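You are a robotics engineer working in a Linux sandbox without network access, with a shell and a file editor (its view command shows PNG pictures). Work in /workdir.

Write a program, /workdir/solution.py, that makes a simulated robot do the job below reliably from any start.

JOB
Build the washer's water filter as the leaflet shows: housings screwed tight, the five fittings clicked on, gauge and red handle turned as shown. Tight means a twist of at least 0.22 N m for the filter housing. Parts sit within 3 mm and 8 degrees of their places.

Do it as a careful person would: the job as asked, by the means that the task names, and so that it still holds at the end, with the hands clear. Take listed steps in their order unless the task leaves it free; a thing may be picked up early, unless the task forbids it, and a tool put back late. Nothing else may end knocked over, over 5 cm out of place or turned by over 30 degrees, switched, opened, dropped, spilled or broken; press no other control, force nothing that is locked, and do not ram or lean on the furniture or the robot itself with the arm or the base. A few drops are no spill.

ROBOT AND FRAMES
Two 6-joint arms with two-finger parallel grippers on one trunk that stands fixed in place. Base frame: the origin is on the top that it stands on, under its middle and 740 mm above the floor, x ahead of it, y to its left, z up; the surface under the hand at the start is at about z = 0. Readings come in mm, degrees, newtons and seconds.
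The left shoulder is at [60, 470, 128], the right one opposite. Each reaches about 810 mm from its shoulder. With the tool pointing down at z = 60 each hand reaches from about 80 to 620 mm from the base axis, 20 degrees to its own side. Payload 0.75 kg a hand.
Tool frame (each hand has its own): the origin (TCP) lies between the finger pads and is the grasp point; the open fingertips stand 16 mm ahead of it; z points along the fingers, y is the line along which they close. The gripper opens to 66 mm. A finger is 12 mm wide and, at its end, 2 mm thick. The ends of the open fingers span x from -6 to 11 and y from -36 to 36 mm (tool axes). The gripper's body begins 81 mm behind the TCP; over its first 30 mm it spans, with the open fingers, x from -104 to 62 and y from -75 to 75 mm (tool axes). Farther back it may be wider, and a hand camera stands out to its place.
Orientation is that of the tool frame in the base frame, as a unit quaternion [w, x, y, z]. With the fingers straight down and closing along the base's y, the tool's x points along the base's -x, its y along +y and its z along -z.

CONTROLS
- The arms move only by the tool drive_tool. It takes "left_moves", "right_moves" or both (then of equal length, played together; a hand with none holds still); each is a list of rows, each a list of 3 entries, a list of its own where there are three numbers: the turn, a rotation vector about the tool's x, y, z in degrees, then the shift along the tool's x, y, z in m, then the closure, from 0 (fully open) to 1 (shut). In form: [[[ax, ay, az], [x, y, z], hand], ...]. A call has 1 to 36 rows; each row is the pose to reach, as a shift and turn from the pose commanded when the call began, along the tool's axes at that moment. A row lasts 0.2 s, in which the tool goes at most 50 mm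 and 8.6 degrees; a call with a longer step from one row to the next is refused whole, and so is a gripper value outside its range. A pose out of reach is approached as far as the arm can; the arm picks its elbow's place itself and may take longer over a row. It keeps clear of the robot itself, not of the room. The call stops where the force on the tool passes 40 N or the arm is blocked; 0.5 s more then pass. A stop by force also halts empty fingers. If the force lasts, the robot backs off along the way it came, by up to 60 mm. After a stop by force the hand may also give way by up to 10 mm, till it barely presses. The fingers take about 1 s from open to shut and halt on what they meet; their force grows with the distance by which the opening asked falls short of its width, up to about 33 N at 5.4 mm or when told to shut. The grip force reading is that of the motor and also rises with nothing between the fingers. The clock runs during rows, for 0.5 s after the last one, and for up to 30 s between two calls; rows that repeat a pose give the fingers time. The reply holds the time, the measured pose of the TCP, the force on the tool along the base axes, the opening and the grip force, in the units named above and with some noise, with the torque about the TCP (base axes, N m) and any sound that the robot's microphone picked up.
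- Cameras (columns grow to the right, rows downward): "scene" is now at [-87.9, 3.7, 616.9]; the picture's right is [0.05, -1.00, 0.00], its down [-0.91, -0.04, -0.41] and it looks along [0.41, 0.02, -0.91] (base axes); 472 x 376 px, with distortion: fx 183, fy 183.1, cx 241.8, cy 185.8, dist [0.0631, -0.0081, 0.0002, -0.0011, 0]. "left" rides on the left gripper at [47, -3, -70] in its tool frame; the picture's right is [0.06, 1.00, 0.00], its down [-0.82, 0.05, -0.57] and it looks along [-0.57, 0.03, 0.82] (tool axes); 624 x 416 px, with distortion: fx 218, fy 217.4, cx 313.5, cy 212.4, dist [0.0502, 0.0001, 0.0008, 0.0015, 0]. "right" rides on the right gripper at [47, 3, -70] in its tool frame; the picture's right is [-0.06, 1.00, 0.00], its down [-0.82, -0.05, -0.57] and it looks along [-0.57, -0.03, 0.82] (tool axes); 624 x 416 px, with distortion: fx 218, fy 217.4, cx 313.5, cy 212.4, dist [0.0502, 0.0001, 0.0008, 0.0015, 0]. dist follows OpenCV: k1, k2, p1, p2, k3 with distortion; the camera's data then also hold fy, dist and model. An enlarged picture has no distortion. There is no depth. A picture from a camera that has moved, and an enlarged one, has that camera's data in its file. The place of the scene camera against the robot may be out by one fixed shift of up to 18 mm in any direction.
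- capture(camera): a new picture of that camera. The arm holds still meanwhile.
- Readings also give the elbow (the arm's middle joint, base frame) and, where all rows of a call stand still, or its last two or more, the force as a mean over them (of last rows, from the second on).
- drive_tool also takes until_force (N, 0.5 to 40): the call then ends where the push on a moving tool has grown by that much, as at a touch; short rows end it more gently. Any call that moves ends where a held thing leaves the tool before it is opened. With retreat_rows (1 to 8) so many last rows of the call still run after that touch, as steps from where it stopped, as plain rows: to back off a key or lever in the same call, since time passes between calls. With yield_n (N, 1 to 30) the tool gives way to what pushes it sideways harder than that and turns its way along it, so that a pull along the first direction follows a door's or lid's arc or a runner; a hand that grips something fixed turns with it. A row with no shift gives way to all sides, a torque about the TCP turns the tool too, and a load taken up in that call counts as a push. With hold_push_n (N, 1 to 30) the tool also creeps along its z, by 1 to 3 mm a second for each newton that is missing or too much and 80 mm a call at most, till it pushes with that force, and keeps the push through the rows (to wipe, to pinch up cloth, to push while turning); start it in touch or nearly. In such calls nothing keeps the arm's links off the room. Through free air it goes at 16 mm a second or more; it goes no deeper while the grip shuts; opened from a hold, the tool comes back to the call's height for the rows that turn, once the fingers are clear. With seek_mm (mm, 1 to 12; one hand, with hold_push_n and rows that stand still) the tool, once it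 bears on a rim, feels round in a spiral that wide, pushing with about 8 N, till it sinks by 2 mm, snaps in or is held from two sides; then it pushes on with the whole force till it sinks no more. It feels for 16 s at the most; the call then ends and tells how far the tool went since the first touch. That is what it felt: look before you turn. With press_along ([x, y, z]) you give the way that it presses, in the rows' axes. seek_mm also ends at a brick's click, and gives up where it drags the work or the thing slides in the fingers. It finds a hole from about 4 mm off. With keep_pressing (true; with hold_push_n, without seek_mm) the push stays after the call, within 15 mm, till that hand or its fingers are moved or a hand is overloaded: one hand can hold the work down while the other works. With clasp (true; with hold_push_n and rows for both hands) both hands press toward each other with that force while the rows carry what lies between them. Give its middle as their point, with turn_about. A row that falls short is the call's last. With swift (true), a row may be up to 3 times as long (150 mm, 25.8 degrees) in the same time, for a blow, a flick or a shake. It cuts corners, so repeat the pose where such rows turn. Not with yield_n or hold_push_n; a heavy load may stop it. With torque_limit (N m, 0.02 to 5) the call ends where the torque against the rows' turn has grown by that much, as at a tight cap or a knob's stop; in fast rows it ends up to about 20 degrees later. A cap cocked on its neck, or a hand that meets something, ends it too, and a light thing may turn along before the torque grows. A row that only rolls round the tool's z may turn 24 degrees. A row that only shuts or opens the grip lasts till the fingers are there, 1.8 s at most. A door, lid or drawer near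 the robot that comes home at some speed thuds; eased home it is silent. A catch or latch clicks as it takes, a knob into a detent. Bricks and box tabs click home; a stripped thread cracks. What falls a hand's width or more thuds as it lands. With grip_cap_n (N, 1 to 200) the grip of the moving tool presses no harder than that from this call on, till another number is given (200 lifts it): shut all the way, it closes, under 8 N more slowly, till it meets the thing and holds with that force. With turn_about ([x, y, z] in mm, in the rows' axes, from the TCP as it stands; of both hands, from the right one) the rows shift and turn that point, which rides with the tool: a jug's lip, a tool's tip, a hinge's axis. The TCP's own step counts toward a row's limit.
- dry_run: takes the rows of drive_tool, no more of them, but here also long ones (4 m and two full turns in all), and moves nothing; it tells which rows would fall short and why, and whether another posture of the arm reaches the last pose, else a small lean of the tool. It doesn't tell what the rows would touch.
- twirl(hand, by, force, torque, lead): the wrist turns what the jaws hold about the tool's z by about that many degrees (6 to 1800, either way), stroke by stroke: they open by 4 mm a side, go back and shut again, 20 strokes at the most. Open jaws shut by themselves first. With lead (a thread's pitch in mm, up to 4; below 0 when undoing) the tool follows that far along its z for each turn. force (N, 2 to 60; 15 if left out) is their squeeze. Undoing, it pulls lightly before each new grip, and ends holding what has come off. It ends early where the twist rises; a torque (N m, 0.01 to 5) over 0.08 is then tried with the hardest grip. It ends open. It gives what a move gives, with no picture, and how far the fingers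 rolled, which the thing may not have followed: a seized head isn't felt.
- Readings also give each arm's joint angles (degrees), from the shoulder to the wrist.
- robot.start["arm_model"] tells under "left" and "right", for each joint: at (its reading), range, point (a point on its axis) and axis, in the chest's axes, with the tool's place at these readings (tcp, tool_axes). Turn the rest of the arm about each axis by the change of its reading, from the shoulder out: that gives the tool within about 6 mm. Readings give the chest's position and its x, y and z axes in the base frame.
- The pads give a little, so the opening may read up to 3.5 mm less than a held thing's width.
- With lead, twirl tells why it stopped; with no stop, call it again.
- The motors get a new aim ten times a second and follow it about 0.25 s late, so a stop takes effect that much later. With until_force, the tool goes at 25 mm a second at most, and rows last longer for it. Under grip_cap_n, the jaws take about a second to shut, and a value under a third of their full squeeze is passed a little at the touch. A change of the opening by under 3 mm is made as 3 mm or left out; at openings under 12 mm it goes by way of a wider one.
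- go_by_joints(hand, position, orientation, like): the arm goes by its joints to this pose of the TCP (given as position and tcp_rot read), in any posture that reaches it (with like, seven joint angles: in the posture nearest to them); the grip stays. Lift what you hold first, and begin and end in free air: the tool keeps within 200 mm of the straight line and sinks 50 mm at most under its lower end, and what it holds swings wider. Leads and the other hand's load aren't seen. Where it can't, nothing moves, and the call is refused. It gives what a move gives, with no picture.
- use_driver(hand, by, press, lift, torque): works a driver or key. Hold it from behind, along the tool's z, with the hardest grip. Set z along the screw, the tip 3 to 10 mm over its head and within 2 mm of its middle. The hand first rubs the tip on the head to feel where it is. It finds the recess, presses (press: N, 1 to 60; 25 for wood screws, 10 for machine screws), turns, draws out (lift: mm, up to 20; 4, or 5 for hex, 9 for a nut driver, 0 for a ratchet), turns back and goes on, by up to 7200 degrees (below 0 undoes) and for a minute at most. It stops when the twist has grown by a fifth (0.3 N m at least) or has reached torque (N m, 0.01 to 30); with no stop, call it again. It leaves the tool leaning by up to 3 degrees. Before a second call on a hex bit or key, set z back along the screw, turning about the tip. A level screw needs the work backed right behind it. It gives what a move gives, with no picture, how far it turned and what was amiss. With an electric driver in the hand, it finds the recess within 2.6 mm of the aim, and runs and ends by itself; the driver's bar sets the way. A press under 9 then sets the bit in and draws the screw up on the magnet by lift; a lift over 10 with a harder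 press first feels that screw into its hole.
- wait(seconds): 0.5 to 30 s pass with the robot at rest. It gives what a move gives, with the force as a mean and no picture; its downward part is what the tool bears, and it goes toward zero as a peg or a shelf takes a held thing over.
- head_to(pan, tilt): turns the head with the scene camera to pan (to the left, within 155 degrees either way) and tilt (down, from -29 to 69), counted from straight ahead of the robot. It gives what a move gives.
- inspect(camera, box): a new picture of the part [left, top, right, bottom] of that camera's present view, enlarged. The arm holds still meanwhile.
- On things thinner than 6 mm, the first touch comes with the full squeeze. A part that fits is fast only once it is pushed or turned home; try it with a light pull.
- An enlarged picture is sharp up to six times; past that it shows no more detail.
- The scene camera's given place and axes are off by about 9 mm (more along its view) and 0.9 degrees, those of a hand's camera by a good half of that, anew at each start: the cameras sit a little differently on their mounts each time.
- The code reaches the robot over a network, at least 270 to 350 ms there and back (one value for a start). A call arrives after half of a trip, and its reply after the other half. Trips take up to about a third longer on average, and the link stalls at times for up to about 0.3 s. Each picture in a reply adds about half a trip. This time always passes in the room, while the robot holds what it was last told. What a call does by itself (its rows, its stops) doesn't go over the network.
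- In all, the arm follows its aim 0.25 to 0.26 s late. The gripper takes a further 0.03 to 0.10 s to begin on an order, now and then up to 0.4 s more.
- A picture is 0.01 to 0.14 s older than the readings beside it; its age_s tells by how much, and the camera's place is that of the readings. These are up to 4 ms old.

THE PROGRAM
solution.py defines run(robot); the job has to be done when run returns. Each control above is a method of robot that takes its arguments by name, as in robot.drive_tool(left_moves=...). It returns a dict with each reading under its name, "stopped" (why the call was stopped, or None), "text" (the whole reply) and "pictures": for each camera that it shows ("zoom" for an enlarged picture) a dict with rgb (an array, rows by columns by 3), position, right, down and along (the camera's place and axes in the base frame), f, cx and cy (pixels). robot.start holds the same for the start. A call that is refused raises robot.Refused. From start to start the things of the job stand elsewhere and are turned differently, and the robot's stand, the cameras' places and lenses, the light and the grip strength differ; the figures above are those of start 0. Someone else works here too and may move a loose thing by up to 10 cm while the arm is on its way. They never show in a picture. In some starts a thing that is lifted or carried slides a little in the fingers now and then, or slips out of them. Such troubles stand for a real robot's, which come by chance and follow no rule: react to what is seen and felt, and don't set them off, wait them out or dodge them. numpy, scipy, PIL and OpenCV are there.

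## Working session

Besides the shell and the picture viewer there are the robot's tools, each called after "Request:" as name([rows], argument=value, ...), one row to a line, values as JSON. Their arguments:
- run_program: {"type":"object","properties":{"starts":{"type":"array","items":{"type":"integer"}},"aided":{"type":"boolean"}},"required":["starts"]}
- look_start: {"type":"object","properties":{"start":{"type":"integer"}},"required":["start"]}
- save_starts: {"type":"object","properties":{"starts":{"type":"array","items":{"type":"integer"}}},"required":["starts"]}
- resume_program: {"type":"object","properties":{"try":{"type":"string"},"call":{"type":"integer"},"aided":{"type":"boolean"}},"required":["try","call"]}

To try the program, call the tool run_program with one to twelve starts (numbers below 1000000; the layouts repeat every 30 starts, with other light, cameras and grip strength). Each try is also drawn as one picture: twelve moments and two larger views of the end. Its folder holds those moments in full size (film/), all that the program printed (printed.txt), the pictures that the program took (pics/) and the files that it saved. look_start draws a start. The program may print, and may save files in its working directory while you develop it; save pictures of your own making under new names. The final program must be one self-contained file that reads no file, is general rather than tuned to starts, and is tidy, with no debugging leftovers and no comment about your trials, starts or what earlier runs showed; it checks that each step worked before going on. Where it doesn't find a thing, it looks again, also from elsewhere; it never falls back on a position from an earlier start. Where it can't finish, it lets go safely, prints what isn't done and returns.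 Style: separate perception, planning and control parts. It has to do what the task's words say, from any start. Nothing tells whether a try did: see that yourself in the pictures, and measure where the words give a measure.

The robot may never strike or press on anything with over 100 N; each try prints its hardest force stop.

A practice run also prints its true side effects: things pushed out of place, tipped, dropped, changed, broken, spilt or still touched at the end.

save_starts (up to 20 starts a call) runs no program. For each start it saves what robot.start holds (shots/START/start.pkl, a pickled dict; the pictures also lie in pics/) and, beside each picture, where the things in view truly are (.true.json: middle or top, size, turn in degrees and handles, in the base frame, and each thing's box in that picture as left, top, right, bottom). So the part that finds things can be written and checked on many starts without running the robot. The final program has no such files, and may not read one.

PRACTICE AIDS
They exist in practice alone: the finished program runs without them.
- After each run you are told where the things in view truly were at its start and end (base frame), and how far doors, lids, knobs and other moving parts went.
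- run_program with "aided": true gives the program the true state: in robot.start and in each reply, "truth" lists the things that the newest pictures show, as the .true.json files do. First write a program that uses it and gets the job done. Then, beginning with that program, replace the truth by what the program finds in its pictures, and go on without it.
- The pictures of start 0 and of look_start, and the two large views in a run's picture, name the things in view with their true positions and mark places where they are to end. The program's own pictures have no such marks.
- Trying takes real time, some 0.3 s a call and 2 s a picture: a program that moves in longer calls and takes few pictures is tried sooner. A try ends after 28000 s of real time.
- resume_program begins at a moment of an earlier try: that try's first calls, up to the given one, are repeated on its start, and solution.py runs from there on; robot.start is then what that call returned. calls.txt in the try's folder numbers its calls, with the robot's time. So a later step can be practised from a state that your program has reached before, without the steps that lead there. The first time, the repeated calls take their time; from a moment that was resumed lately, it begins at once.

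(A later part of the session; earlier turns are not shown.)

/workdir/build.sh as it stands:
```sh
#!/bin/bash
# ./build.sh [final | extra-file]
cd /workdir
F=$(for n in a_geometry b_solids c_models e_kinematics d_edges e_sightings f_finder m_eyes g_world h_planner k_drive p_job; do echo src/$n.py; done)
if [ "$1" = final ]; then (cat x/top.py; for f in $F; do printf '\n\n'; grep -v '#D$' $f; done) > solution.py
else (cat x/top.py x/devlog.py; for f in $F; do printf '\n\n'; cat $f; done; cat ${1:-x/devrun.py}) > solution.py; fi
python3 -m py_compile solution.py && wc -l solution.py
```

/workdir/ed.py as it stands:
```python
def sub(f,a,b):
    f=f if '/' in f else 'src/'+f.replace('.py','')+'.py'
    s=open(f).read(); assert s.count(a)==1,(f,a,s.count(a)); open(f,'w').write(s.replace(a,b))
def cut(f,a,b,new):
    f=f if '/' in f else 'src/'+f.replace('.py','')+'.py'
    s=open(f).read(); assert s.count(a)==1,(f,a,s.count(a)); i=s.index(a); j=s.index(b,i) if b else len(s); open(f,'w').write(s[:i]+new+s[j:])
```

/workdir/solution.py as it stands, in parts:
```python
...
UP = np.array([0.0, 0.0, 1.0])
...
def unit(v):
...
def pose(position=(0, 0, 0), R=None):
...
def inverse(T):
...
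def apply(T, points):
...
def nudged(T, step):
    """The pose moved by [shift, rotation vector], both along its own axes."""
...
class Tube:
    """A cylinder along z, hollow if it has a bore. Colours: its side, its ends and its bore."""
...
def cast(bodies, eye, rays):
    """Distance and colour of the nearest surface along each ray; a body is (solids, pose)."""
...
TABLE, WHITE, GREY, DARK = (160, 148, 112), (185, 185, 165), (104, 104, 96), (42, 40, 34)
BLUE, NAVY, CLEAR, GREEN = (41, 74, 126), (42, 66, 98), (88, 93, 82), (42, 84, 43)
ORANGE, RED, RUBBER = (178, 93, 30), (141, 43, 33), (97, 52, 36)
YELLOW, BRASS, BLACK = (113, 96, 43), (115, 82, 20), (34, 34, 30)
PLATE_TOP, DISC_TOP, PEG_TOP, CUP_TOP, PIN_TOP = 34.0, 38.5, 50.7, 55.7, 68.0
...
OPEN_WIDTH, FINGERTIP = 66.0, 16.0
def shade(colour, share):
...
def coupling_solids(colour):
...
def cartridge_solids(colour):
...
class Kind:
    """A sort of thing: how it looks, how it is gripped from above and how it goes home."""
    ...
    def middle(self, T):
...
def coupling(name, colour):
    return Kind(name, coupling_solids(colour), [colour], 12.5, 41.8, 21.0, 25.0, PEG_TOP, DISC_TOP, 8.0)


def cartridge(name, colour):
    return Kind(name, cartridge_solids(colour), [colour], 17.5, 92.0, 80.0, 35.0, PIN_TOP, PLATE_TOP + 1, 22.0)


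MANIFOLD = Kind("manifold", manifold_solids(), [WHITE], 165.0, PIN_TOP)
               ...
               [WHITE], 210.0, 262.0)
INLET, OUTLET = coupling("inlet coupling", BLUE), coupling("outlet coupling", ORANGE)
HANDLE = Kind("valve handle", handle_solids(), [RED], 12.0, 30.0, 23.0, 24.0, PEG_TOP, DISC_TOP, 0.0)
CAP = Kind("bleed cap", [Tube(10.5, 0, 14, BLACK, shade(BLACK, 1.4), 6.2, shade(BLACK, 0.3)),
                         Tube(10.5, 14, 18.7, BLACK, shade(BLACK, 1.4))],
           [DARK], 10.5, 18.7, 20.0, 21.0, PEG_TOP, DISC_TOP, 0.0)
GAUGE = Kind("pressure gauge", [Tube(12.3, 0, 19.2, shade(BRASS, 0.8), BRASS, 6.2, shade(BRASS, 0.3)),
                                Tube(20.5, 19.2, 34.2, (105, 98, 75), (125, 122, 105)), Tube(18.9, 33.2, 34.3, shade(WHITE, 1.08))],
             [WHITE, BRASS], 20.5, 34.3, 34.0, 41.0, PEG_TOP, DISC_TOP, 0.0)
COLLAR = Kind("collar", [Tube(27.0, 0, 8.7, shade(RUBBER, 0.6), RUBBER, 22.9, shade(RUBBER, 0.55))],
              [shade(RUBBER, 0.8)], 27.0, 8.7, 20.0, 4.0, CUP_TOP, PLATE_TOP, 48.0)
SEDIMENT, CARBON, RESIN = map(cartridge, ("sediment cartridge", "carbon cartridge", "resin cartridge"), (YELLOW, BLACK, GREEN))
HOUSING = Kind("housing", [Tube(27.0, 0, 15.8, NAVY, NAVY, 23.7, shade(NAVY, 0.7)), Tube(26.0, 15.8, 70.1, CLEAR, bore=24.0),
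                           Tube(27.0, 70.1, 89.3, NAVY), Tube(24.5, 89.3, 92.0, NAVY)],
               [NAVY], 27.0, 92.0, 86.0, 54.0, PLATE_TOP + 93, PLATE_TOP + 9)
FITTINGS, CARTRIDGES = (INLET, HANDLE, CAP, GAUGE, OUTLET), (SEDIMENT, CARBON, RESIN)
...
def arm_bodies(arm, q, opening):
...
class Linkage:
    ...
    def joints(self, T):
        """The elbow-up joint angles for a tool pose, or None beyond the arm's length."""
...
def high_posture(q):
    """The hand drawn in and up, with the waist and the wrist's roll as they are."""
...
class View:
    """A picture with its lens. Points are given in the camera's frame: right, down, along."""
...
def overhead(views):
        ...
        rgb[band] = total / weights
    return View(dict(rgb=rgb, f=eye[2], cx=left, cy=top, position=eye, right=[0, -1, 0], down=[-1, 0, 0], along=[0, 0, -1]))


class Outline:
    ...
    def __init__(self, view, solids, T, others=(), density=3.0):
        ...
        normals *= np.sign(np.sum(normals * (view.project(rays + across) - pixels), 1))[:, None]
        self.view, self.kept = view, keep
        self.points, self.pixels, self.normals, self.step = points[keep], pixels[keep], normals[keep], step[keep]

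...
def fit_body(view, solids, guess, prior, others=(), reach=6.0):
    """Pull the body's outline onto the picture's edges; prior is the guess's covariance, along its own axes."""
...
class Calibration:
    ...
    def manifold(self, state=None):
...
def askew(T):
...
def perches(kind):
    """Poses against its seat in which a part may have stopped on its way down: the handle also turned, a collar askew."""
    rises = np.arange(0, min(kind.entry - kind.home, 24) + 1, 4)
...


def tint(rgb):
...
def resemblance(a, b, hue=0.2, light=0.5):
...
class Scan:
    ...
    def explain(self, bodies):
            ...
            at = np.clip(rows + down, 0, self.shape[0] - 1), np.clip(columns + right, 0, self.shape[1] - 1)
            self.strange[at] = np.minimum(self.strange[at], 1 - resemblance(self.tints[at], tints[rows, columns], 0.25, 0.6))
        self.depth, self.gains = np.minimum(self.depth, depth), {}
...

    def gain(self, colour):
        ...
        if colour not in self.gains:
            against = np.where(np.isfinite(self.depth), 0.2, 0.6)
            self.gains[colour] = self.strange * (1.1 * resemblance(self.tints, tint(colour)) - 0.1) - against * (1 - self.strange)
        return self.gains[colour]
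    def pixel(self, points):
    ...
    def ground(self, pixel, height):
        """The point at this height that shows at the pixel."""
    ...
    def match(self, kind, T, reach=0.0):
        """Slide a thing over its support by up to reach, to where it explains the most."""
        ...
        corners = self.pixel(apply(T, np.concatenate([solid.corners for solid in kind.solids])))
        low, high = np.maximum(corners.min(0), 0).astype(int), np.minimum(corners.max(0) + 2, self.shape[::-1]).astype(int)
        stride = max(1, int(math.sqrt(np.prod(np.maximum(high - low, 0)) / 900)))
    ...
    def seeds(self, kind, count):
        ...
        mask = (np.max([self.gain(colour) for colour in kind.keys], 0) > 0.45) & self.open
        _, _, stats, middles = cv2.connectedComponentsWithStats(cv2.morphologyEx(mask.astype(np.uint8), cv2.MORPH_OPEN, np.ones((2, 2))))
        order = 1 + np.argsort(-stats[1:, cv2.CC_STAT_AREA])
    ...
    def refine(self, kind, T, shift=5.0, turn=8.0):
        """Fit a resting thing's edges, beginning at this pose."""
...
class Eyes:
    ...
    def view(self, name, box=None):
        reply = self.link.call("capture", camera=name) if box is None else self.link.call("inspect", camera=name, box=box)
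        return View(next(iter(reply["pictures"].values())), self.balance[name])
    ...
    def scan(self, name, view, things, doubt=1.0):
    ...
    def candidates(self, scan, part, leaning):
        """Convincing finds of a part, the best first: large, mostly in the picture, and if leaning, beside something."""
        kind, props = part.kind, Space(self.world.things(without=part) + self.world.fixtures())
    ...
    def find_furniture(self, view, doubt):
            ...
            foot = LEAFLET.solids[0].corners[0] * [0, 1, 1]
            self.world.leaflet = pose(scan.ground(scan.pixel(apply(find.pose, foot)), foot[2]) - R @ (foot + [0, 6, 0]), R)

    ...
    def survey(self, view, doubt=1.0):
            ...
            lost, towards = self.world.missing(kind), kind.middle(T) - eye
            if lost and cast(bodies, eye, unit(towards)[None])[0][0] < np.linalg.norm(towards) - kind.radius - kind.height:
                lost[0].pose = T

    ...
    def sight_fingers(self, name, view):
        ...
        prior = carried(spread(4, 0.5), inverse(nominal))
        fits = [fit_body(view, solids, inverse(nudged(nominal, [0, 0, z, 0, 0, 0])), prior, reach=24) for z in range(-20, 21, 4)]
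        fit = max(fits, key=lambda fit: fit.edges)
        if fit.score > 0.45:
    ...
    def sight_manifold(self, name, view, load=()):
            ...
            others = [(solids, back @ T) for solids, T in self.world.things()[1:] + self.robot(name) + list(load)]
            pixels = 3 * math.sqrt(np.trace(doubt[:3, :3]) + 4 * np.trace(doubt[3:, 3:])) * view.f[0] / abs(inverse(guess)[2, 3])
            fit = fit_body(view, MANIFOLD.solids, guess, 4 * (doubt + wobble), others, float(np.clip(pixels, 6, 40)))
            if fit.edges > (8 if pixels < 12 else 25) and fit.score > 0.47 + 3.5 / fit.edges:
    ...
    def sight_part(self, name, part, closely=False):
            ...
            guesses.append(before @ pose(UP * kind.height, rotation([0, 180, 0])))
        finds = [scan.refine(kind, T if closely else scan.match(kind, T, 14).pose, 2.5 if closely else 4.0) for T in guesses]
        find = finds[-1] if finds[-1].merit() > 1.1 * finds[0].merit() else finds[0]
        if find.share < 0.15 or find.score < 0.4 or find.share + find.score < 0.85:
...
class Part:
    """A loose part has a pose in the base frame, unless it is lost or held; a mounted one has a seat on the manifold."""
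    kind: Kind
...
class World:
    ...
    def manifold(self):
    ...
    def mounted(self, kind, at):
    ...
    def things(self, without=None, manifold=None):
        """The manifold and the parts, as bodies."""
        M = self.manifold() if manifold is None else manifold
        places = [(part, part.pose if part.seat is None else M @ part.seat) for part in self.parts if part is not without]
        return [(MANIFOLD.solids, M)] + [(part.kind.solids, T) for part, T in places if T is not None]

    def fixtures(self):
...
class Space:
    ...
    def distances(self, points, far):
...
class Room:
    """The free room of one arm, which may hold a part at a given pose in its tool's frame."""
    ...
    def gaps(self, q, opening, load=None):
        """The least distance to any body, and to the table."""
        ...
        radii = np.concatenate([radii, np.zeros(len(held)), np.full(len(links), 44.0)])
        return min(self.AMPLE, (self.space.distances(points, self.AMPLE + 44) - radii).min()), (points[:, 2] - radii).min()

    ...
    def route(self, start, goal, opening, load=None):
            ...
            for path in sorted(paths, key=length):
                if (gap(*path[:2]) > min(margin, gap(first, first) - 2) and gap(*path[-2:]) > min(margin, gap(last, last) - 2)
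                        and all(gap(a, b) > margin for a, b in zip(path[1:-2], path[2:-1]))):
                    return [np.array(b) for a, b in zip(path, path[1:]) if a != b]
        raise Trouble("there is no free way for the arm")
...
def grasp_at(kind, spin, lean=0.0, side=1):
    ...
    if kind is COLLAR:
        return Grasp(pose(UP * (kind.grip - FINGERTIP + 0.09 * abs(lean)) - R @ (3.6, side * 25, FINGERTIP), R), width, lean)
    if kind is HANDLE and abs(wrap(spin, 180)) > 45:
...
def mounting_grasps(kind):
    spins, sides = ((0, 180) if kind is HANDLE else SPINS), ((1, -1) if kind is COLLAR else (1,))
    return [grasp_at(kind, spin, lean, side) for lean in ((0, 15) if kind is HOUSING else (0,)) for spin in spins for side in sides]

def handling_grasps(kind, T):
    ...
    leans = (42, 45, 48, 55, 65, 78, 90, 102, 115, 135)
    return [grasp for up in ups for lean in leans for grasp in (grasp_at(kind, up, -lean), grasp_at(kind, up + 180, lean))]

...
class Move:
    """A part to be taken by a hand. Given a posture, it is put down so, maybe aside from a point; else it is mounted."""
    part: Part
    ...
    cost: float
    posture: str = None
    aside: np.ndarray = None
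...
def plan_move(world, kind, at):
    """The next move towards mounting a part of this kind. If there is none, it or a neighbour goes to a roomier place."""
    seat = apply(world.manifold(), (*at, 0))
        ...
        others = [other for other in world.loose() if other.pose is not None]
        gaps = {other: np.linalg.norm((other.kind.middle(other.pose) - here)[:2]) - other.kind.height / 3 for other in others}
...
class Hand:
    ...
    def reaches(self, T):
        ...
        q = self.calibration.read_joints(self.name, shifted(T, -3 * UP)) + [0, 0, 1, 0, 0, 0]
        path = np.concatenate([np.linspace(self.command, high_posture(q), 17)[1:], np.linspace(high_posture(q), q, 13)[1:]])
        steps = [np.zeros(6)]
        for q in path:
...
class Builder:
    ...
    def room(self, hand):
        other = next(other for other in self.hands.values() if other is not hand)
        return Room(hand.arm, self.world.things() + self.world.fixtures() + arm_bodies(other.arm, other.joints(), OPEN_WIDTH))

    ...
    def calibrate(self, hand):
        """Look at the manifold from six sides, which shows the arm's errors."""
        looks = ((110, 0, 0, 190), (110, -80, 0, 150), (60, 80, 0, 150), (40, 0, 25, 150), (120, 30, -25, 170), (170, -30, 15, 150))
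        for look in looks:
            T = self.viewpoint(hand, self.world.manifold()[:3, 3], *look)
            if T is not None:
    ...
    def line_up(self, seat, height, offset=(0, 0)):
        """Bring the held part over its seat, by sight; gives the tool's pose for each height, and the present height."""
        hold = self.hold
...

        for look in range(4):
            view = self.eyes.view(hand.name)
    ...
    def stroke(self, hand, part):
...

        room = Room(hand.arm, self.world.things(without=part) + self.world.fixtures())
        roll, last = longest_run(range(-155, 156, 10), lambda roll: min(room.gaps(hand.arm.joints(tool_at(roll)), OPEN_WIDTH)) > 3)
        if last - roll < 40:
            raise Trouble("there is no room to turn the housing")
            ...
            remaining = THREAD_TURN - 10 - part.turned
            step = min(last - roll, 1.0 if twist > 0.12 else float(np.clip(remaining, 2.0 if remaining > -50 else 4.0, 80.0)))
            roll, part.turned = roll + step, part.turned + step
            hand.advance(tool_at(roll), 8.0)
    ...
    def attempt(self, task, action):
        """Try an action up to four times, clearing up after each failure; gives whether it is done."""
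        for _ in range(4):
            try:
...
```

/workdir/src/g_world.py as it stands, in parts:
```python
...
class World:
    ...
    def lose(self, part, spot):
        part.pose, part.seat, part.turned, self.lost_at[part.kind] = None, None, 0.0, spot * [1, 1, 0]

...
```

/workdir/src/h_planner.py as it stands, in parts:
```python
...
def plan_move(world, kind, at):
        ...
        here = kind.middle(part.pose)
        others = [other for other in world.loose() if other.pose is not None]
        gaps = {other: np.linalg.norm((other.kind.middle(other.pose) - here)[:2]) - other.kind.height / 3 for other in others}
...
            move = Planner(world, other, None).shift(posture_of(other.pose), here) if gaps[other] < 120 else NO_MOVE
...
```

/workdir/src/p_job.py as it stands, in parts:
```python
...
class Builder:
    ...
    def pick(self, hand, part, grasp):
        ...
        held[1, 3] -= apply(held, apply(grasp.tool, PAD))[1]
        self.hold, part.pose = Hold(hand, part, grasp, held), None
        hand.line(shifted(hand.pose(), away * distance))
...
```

```bash
cd /workdir; python3 - <<'E'
from ed import *
sub('d_edges','        self.view, self.kept = view, keep\n','        self.view = view\n')
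sub('p_job','for look in range(4):','for _ in range(4):')
sub('c_models','''GAUGE = Kind("pressure gauge", [Tube(12.3, 0, 19.2, shade(BRASS, 0.8), BRASS, 6.2, shade(BRASS, 0.3)),
                                Tube(20.5, 19.2, 34.2, (105, 98, 75), (125, 122, 105)), Tube(18.9, 33.2, 34.3, shade(WHITE, 1.08))],''',
'''GAUGE = Kind("pressure gauge", [Tube(12.3, 0, 19.2, shade(BRASS, 0.8), BRASS, 6.2, shade(BRASS, 0.3)),
                                Tube(20.5, 19.2, 34.2, (105, 98, 75), (125, 122, 105)),
                                Tube(18.9, 33.2, 34.3, shade(WHITE, 1.08))],''')
sub('c_models','''SEDIMENT, CARBON, RESIN = map(cartridge, ("sediment cartridge", "carbon cartridge", "resin cartridge"), (YELLOW, BLACK, GREEN))
HOUSING = Kind("housing", [Tube(27.0, 0, 15.8, NAVY, NAVY, 23.7, shade(NAVY, 0.7)), Tube(26.0, 15.8, 70.1, CLEAR, bore=24.0),
''','''SEDIMENT, CARBON, RESIN = cartridge("sediment", YELLOW), cartridge("carbon", BLACK), cartridge("resin", GREEN)
HOUSING = Kind("housing", [Tube(27.0, 0, 15.8, NAVY, NAVY, 23.7, shade(NAVY, 0.7)),
                           Tube(26.0, 15.8, 70.1, CLEAR, bore=24.0),
''')
sub('c_models','''    return Kind(name, cartridge_solids(colour), [colour], 17.5, 92.0, 80.0, 35.0, PIN_TOP, PLATE_TOP + 1, 22.0)''',
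'''    return Kind(name + " cartridge", cartridge_solids(colour), [colour], 17.5, 92.0,
                grip=80.0, width=35.0, entry=PIN_TOP, home=PLATE_TOP + 1, press=22.0)''')
sub('c_models','''    return Kind(name, coupling_solids(colour), [colour], 12.5, 41.8, 21.0, 25.0, PEG_TOP, DISC_TOP, 8.0)''',
'''    return Kind(name + " coupling", coupling_solids(colour), [colour], 12.5, 41.8,
                grip=21.0, width=25.0, entry=PEG_TOP, home=DISC_TOP, press=8.0)''')
sub('c_models','coupling("inlet coupling", BLUE), coupling("outlet coupling", ORANGE)','coupling("inlet", BLUE), coupling("outlet", ORANGE)')
sub('c_models','12.0, 30.0, 23.0, 24.0, PEG_TOP, DISC_TOP, 0.0)','12.0, 30.0, grip=23.0, width=24.0, entry=PEG_TOP, home=DISC_TOP)')
sub('c_models','18.7, 20.0, 21.0, PEG_TOP, DISC_TOP, 0.0)','18.7, grip=20.0, width=21.0, entry=PEG_TOP, home=DISC_TOP)')
sub('c_models','34.3, 34.0, 41.0, PEG_TOP, DISC_TOP, 0.0)','34.3, grip=34.0, width=41.0, entry=PEG_TOP, home=DISC_TOP)')
sub('c_models','8.7, 20.0, 4.0, CUP_TOP, PLATE_TOP, 48.0)','8.7, grip=20.0, width=4.0, entry=CUP_TOP, home=PLATE_TOP, press=48.0)')
sub('c_models','92.0, 86.0, 54.0, PLATE_TOP + 93, PLATE_TOP + 9)','92.0, grip=86.0, width=54.0, entry=PLATE_TOP + 93, home=PLATE_TOP + 9)')
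sub('d_edges','''    return View(dict(rgb=rgb, f=eye[2], cx=left, cy=top, position=eye, right=[0, -1, 0], down=[-1, 0, 0], along=[0, 0, -1]))''',
'''    return View(dict(rgb=rgb, f=eye[2], cx=left, cy=top, position=eye, right=[0, -1, 0], down=[-1, 0, 0], along=-UP))''')
sub('f_finder','"""Poses against its seat in which a part may have stopped on its way down: the handle also turned, a collar askew."""','"""Poses against its seat in which a part may have stopped on its way down: a handle turned, a collar askew."""')
sub('f_finder','''            self.strange[at] = np.minimum(self.strange[at], 1 - resemblance(self.tints[at], tints[rows, columns], 0.25, 0.6))''',
'''            alike = resemblance(self.tints[at], tints[rows, columns], 0.25, 0.6)
            self.strange[at] = np.minimum(self.strange[at], 1 - alike)''')
sub('f_finder','''            against = np.where(np.isfinite(self.depth), 0.2, 0.6)
            self.gains[colour] = self.strange * (1.1 * resemblance(self.tints, tint(colour)) - 0.1) - against * (1 - self.strange)''',
'''            alike, against = resemblance(self.tints, tint(colour)), np.where(np.isfinite(self.depth), 0.2, 0.6)
            self.gains[colour] = self.strange * (1.1 * alike - 0.1) - against * (1 - self.strange)''')
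sub('f_finder','''        low, high = np.maximum(corners.min(0), 0).astype(int), np.minimum(corners.max(0) + 2, self.shape[::-1]).astype(int)''',
'''        low = np.maximum(corners.min(0), 0).astype(int)
        high = np.minimum(corners.max(0) + 2, self.shape[::-1]).astype(int)''')
sub('f_finder','''        _, _, stats, middles = cv2.connectedComponentsWithStats(cv2.morphologyEx(mask.astype(np.uint8), cv2.MORPH_OPEN, np.ones((2, 2))))''',
'''        patches = cv2.morphologyEx(mask.astype(np.uint8), cv2.MORPH_OPEN, np.ones((2, 2)))
        _, _, stats, middles = cv2.connectedComponentsWithStats(patches)''')
sub('m_eyes','''        reply = self.link.call("capture", camera=name) if box is None else self.link.call("inspect", camera=name, box=box)''',
'''        reply = self.link.call("inspect", camera=name, box=box) if box else self.link.call("capture", camera=name)''')
sub('m_eyes','"""Convincing finds of a part, the best first: large, mostly in the picture, and if leaning, beside something."""','"""Convincing finds of a part, the best first: large, mostly in the picture and, if leaning, propped."""')
sub('m_eyes','''            self.world.leaflet = pose(scan.ground(scan.pixel(apply(find.pose, foot)), foot[2]) - R @ (foot + [0, 6, 0]), R)''',
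'''            spot = scan.ground(scan.pixel(apply(find.pose, foot)), foot[2])
            self.world.leaflet = pose(spot - R @ (foot + [0, 6, 0]), R)''')
sub('m_eyes','''            if lost and cast(bodies, eye, unit(towards)[None])[0][0] < np.linalg.norm(towards) - kind.radius - kind.height:
''','''            sight = cast(bodies, eye, unit(towards)[None])[0][0]
            if lost and sight < np.linalg.norm(towards) - kind.radius - kind.height:
''')
sub('m_eyes','''        fits = [fit_body(view, solids, inverse(nudged(nominal, [0, 0, z, 0, 0, 0])), prior, reach=24) for z in range(-20, 21, 4)]
''','''        fits = [fit_body(view, solids, inverse(nominal @ pose(UP * z)), prior, reach=24) for z in range(-20, 21, 4)]
''')
sub('m_eyes','''            pixels = 3 * math.sqrt(np.trace(doubt[:3, :3]) + 4 * np.trace(doubt[3:, 3:])) * view.f[0] / abs(inverse(guess)[2, 3])
''','''            stray = 3 * math.sqrt(np.trace(doubt[:3, :3]) + 4 * np.trace(doubt[3:, 3:]))
            pixels = stray * view.f[0] / abs(inverse(guess)[2, 3])
''')
sub('m_eyes','''        finds = [scan.refine(kind, T if closely else scan.match(kind, T, 14).pose, 2.5 if closely else 4.0) for T in guesses]
''','''        finds = [scan.refine(kind, T, 2.5) if closely else scan.refine(kind, scan.match(kind, T, 14).pose, 4.0)
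                 for T in guesses]
''')
sub('g_world','"""A loose part has a pose in the base frame, unless it is lost or held; a mounted one has a seat on the manifold."""','"""A loose part has a pose in the base frame, unless it is lost or held; a mounted one has a seat instead."""')
sub('g_world','''        places = [(part, part.pose if part.seat is None else M @ part.seat) for part in self.parts if part is not without]
        return [(MANIFOLD.solids, M)] + [(part.kind.solids, T) for part, T in places if T is not None]''',
'''        places = {part: part.pose if part.seat is None else M @ part.seat for part in self.parts if part is not without}
        return [(MANIFOLD.solids, M)] + [(part.kind.solids, T) for part, T in places.items() if T is not None]''')
sub('g_world','''        return min(self.AMPLE, (self.space.distances(points, self.AMPLE + 44) - radii).min()), (points[:, 2] - radii).min()''',
'''        nearest = (self.space.distances(points, self.AMPLE + 44) - radii).min()
        return min(self.AMPLE, nearest), (points[:, 2] - radii).min()''')
sub('g_world','''                if (gap(*path[:2]) > min(margin, gap(first, first) - 2) and gap(*path[-2:]) > min(margin, gap(last, last) - 2)
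''','''                if (gap(*path[:2]) > min(margin, gap(first, first) - 2)
                        and gap(*path[-2:]) > min(margin, gap(last, last) - 2)
''')
sub('h_planner','''        return Grasp(pose(UP * (kind.grip - FINGERTIP + 0.09 * abs(lean)) - R @ (3.6, side * 25, FINGERTIP), R), width, lean)''',
'''        tips = kind.grip - FINGERTIP + 0.09 * abs(lean)
        return Grasp(pose(UP * tips - R @ (3.6, side * 25, FINGERTIP), R), width, lean)''')
sub('h_planner','''    return [grasp_at(kind, spin, lean, side) for lean in ((0, 15) if kind is HOUSING else (0,)) for spin in spins for side in sides]''',
'''    leans = (0, 15) if kind is HOUSING else (0,)
    return [grasp_at(kind, spin, lean, side) for lean in leans for spin in spins for side in sides]''')
sub('h_planner','''    return [grasp for up in ups for lean in leans for grasp in (grasp_at(kind, up, -lean), grasp_at(kind, up + 180, lean))]''',
'''    return [grasp_at(kind, up + turn, sign * lean) for up in ups for lean in leans for turn, sign in ((0, -1), (180, 1))]''')
sub('h_planner','"""A part to be taken by a hand. Given a posture, it is put down so, maybe aside from a point; else it is mounted."""','"""A part to be taken by a hand, and then mounted or else put down in a posture, maybe aside from a point."""')
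sub('h_planner','posture: str = None','posture: int = None')
sub('h_planner','"""The next move towards mounting a part of this kind. If there is none, it or a neighbour goes to a roomier place."""','"""The next move towards mounting a part of this kind; failing that, it or a neighbour goes to a roomier place."""')
sub('h_planner','''        gaps = {other: np.linalg.norm((other.kind.middle(other.pose) - here)[:2]) - other.kind.height / 3 for other in others}''',
'''        gaps = {other: math.dist(other.kind.middle(other.pose)[:2], here[:2]) - other.kind.height / 3 for other in others}''')
sub('k_drive','''        path = np.concatenate([np.linspace(self.command, high_posture(q), 17)[1:], np.linspace(high_posture(q), q, 13)[1:]])
''','''        path = [*np.linspace(self.command, high_posture(q), 17)[1:], *np.linspace(high_posture(q), q, 13)[1:]]
''')
sub('p_job','''        return Room(hand.arm, self.world.things() + self.world.fixtures() + arm_bodies(other.arm, other.joints(), OPEN_WIDTH))''',
'''        bodies = self.world.things() + self.world.fixtures() + arm_bodies(other.arm, other.joints(), OPEN_WIDTH)
        return Room(hand.arm, bodies)''')
sub('p_job','''        looks = ((110, 0, 0, 190), (110, -80, 0, 150), (60, 80, 0, 150), (40, 0, 25, 150), (120, 30, -25, 170), (170, -30, 15, 150))
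''','''        looks = ((110, 0, 0, 190), (110, -80, 0, 150), (60, 80, 0, 150),
                 (40, 0, 25, 150), (120, 30, -25, 170), (170, -30, 15, 150))
''')
sub('p_job','"""Bring the held part over its seat, by sight; gives the tool\'s pose for each height, and the present height."""','"""Bring the held part over its seat by sight; gives the tool\'s pose at any height, and the present height."""')
sub('p_job','''        room = Room(hand.arm, self.world.things(without=part) + self.world.fixtures())
        roll, last = longest_run(range(-155, 156, 10), lambda roll: min(room.gaps(hand.arm.joints(tool_at(roll)), OPEN_WIDTH)) > 3)
''','''        def is_free(roll):
            return min(room.gaps(hand.arm.joints(tool_at(roll)), OPEN_WIDTH)) > 3

        room = Room(hand.arm, self.world.things(without=part) + self.world.fixtures())
        roll, last = longest_run(range(-155, 156, 10), is_free)
''')
sub('p_job','''            step = min(last - roll, 1.0 if twist > 0.12 else float(np.clip(remaining, 2.0 if remaining > -50 else 4.0, 80.0)))
''','''            step = 1.0 if twist > 0.12 else float(np.clip(remaining, 2.0 if remaining > -50 else 4.0, 80.0))
            step = min(step, last - roll)
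''')
E
./build.sh final; awk 'length>120{print NR": "$0}' solution.py | cut -c1-150; python3 lint.py | grep -v unused; python3 mem.py | tail -1; timeout 200 python3 tight.py 3; ./build.sh
```

```text
2282 solution.py
1377:     return [grasp_at(kind, up + turn, sign * lean) for up in ups for lean in leans for turn, sign in ((0, -1), (180, 1))]
1572:         gaps = {other: math.dist(other.kind.middle(other.pose)[:2], here[:2]) - other.kind.height / 3 for other in others}
long lines []
survey peak MB 254 now 190 cpu 16.0
inlet coupling 3 3 1
valve handle 3 3 1
bleed cap 3 3 1
pressure gauge 3 3 1
outlet coupling 3 3 1
collar 3 3 1
2360 solution.py
```

```bash
cd /workdir; python3 - <<'E'
from ed import *
sub('g_world','part.pose, part.seat, part.turned, self.lost_at[part.kind] = None, None, 0.0, spot * [1, 1, 0]','part.pose, part.seat, self.lost_at[part.kind] = None, None, spot * [1, 1, 0]')
sub('p_job','self.hold, part.pose = Hold(hand, part, grasp, held), None','self.hold, part.pose, part.turned = Hold(hand, part, grasp, held), None, 0.0')
sub('h_planner','''    return [grasp_at(kind, up + turn, sign * lean) for up in ups for lean in leans for turn, sign in ((0, -1), (180, 1))]''',
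'''    return [grasp_at(kind, *way) for up in ups for lean in leans for way in ((up, -lean), (up + 180, lean))]''')
sub('h_planner','''        others = [other for other in world.loose() if other.pose is not None]
        gaps = {other: math.dist(other.kind.middle(other.pose)[:2], here[:2]) - other.kind.height / 3 for other in others}
        for other in sorted(others, key=gaps.get)[:4]:''','''        gaps = {other: math.dist(other.kind.middle(other.pose)[:2], here[:2]) - other.kind.height / 3
                for other in world.loose() if other.pose is not None}
        for other in sorted(gaps, key=gaps.get)[:4]:''')
E
./build.sh; timeout 200 python3 tight.py 3 | head -2; du -sh runs; df -h . | tail -1
```

```text
2360 solution.py
inlet coupling 3 3 1
valve handle 3 3 1
3.6G	runs
/dev/vda        252G  5.2G   77G   7% /Traceback (most recent call last):
  File "/workdir/tight.py", line 20, in <module>
    t=time.time();r=[trial(i) for _ in range(int(sys.argv[1]))];print(STEPS[i][0].name,sum(r),len(r),round(time.time()-t),flush=True)
                                                                ~~~~~^^^^^^^^^^^^^^^^^^^^^^^^^^^^^^^^^^^^^^^^^^^^^^^^^^^^^^^^^^^^^^^^
BrokenPipeError: [Errno 32] Broken pipe
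Exception ignored on flushing sys.stdout:
BrokenPipeError: [Errno 32] Broken pipe
```

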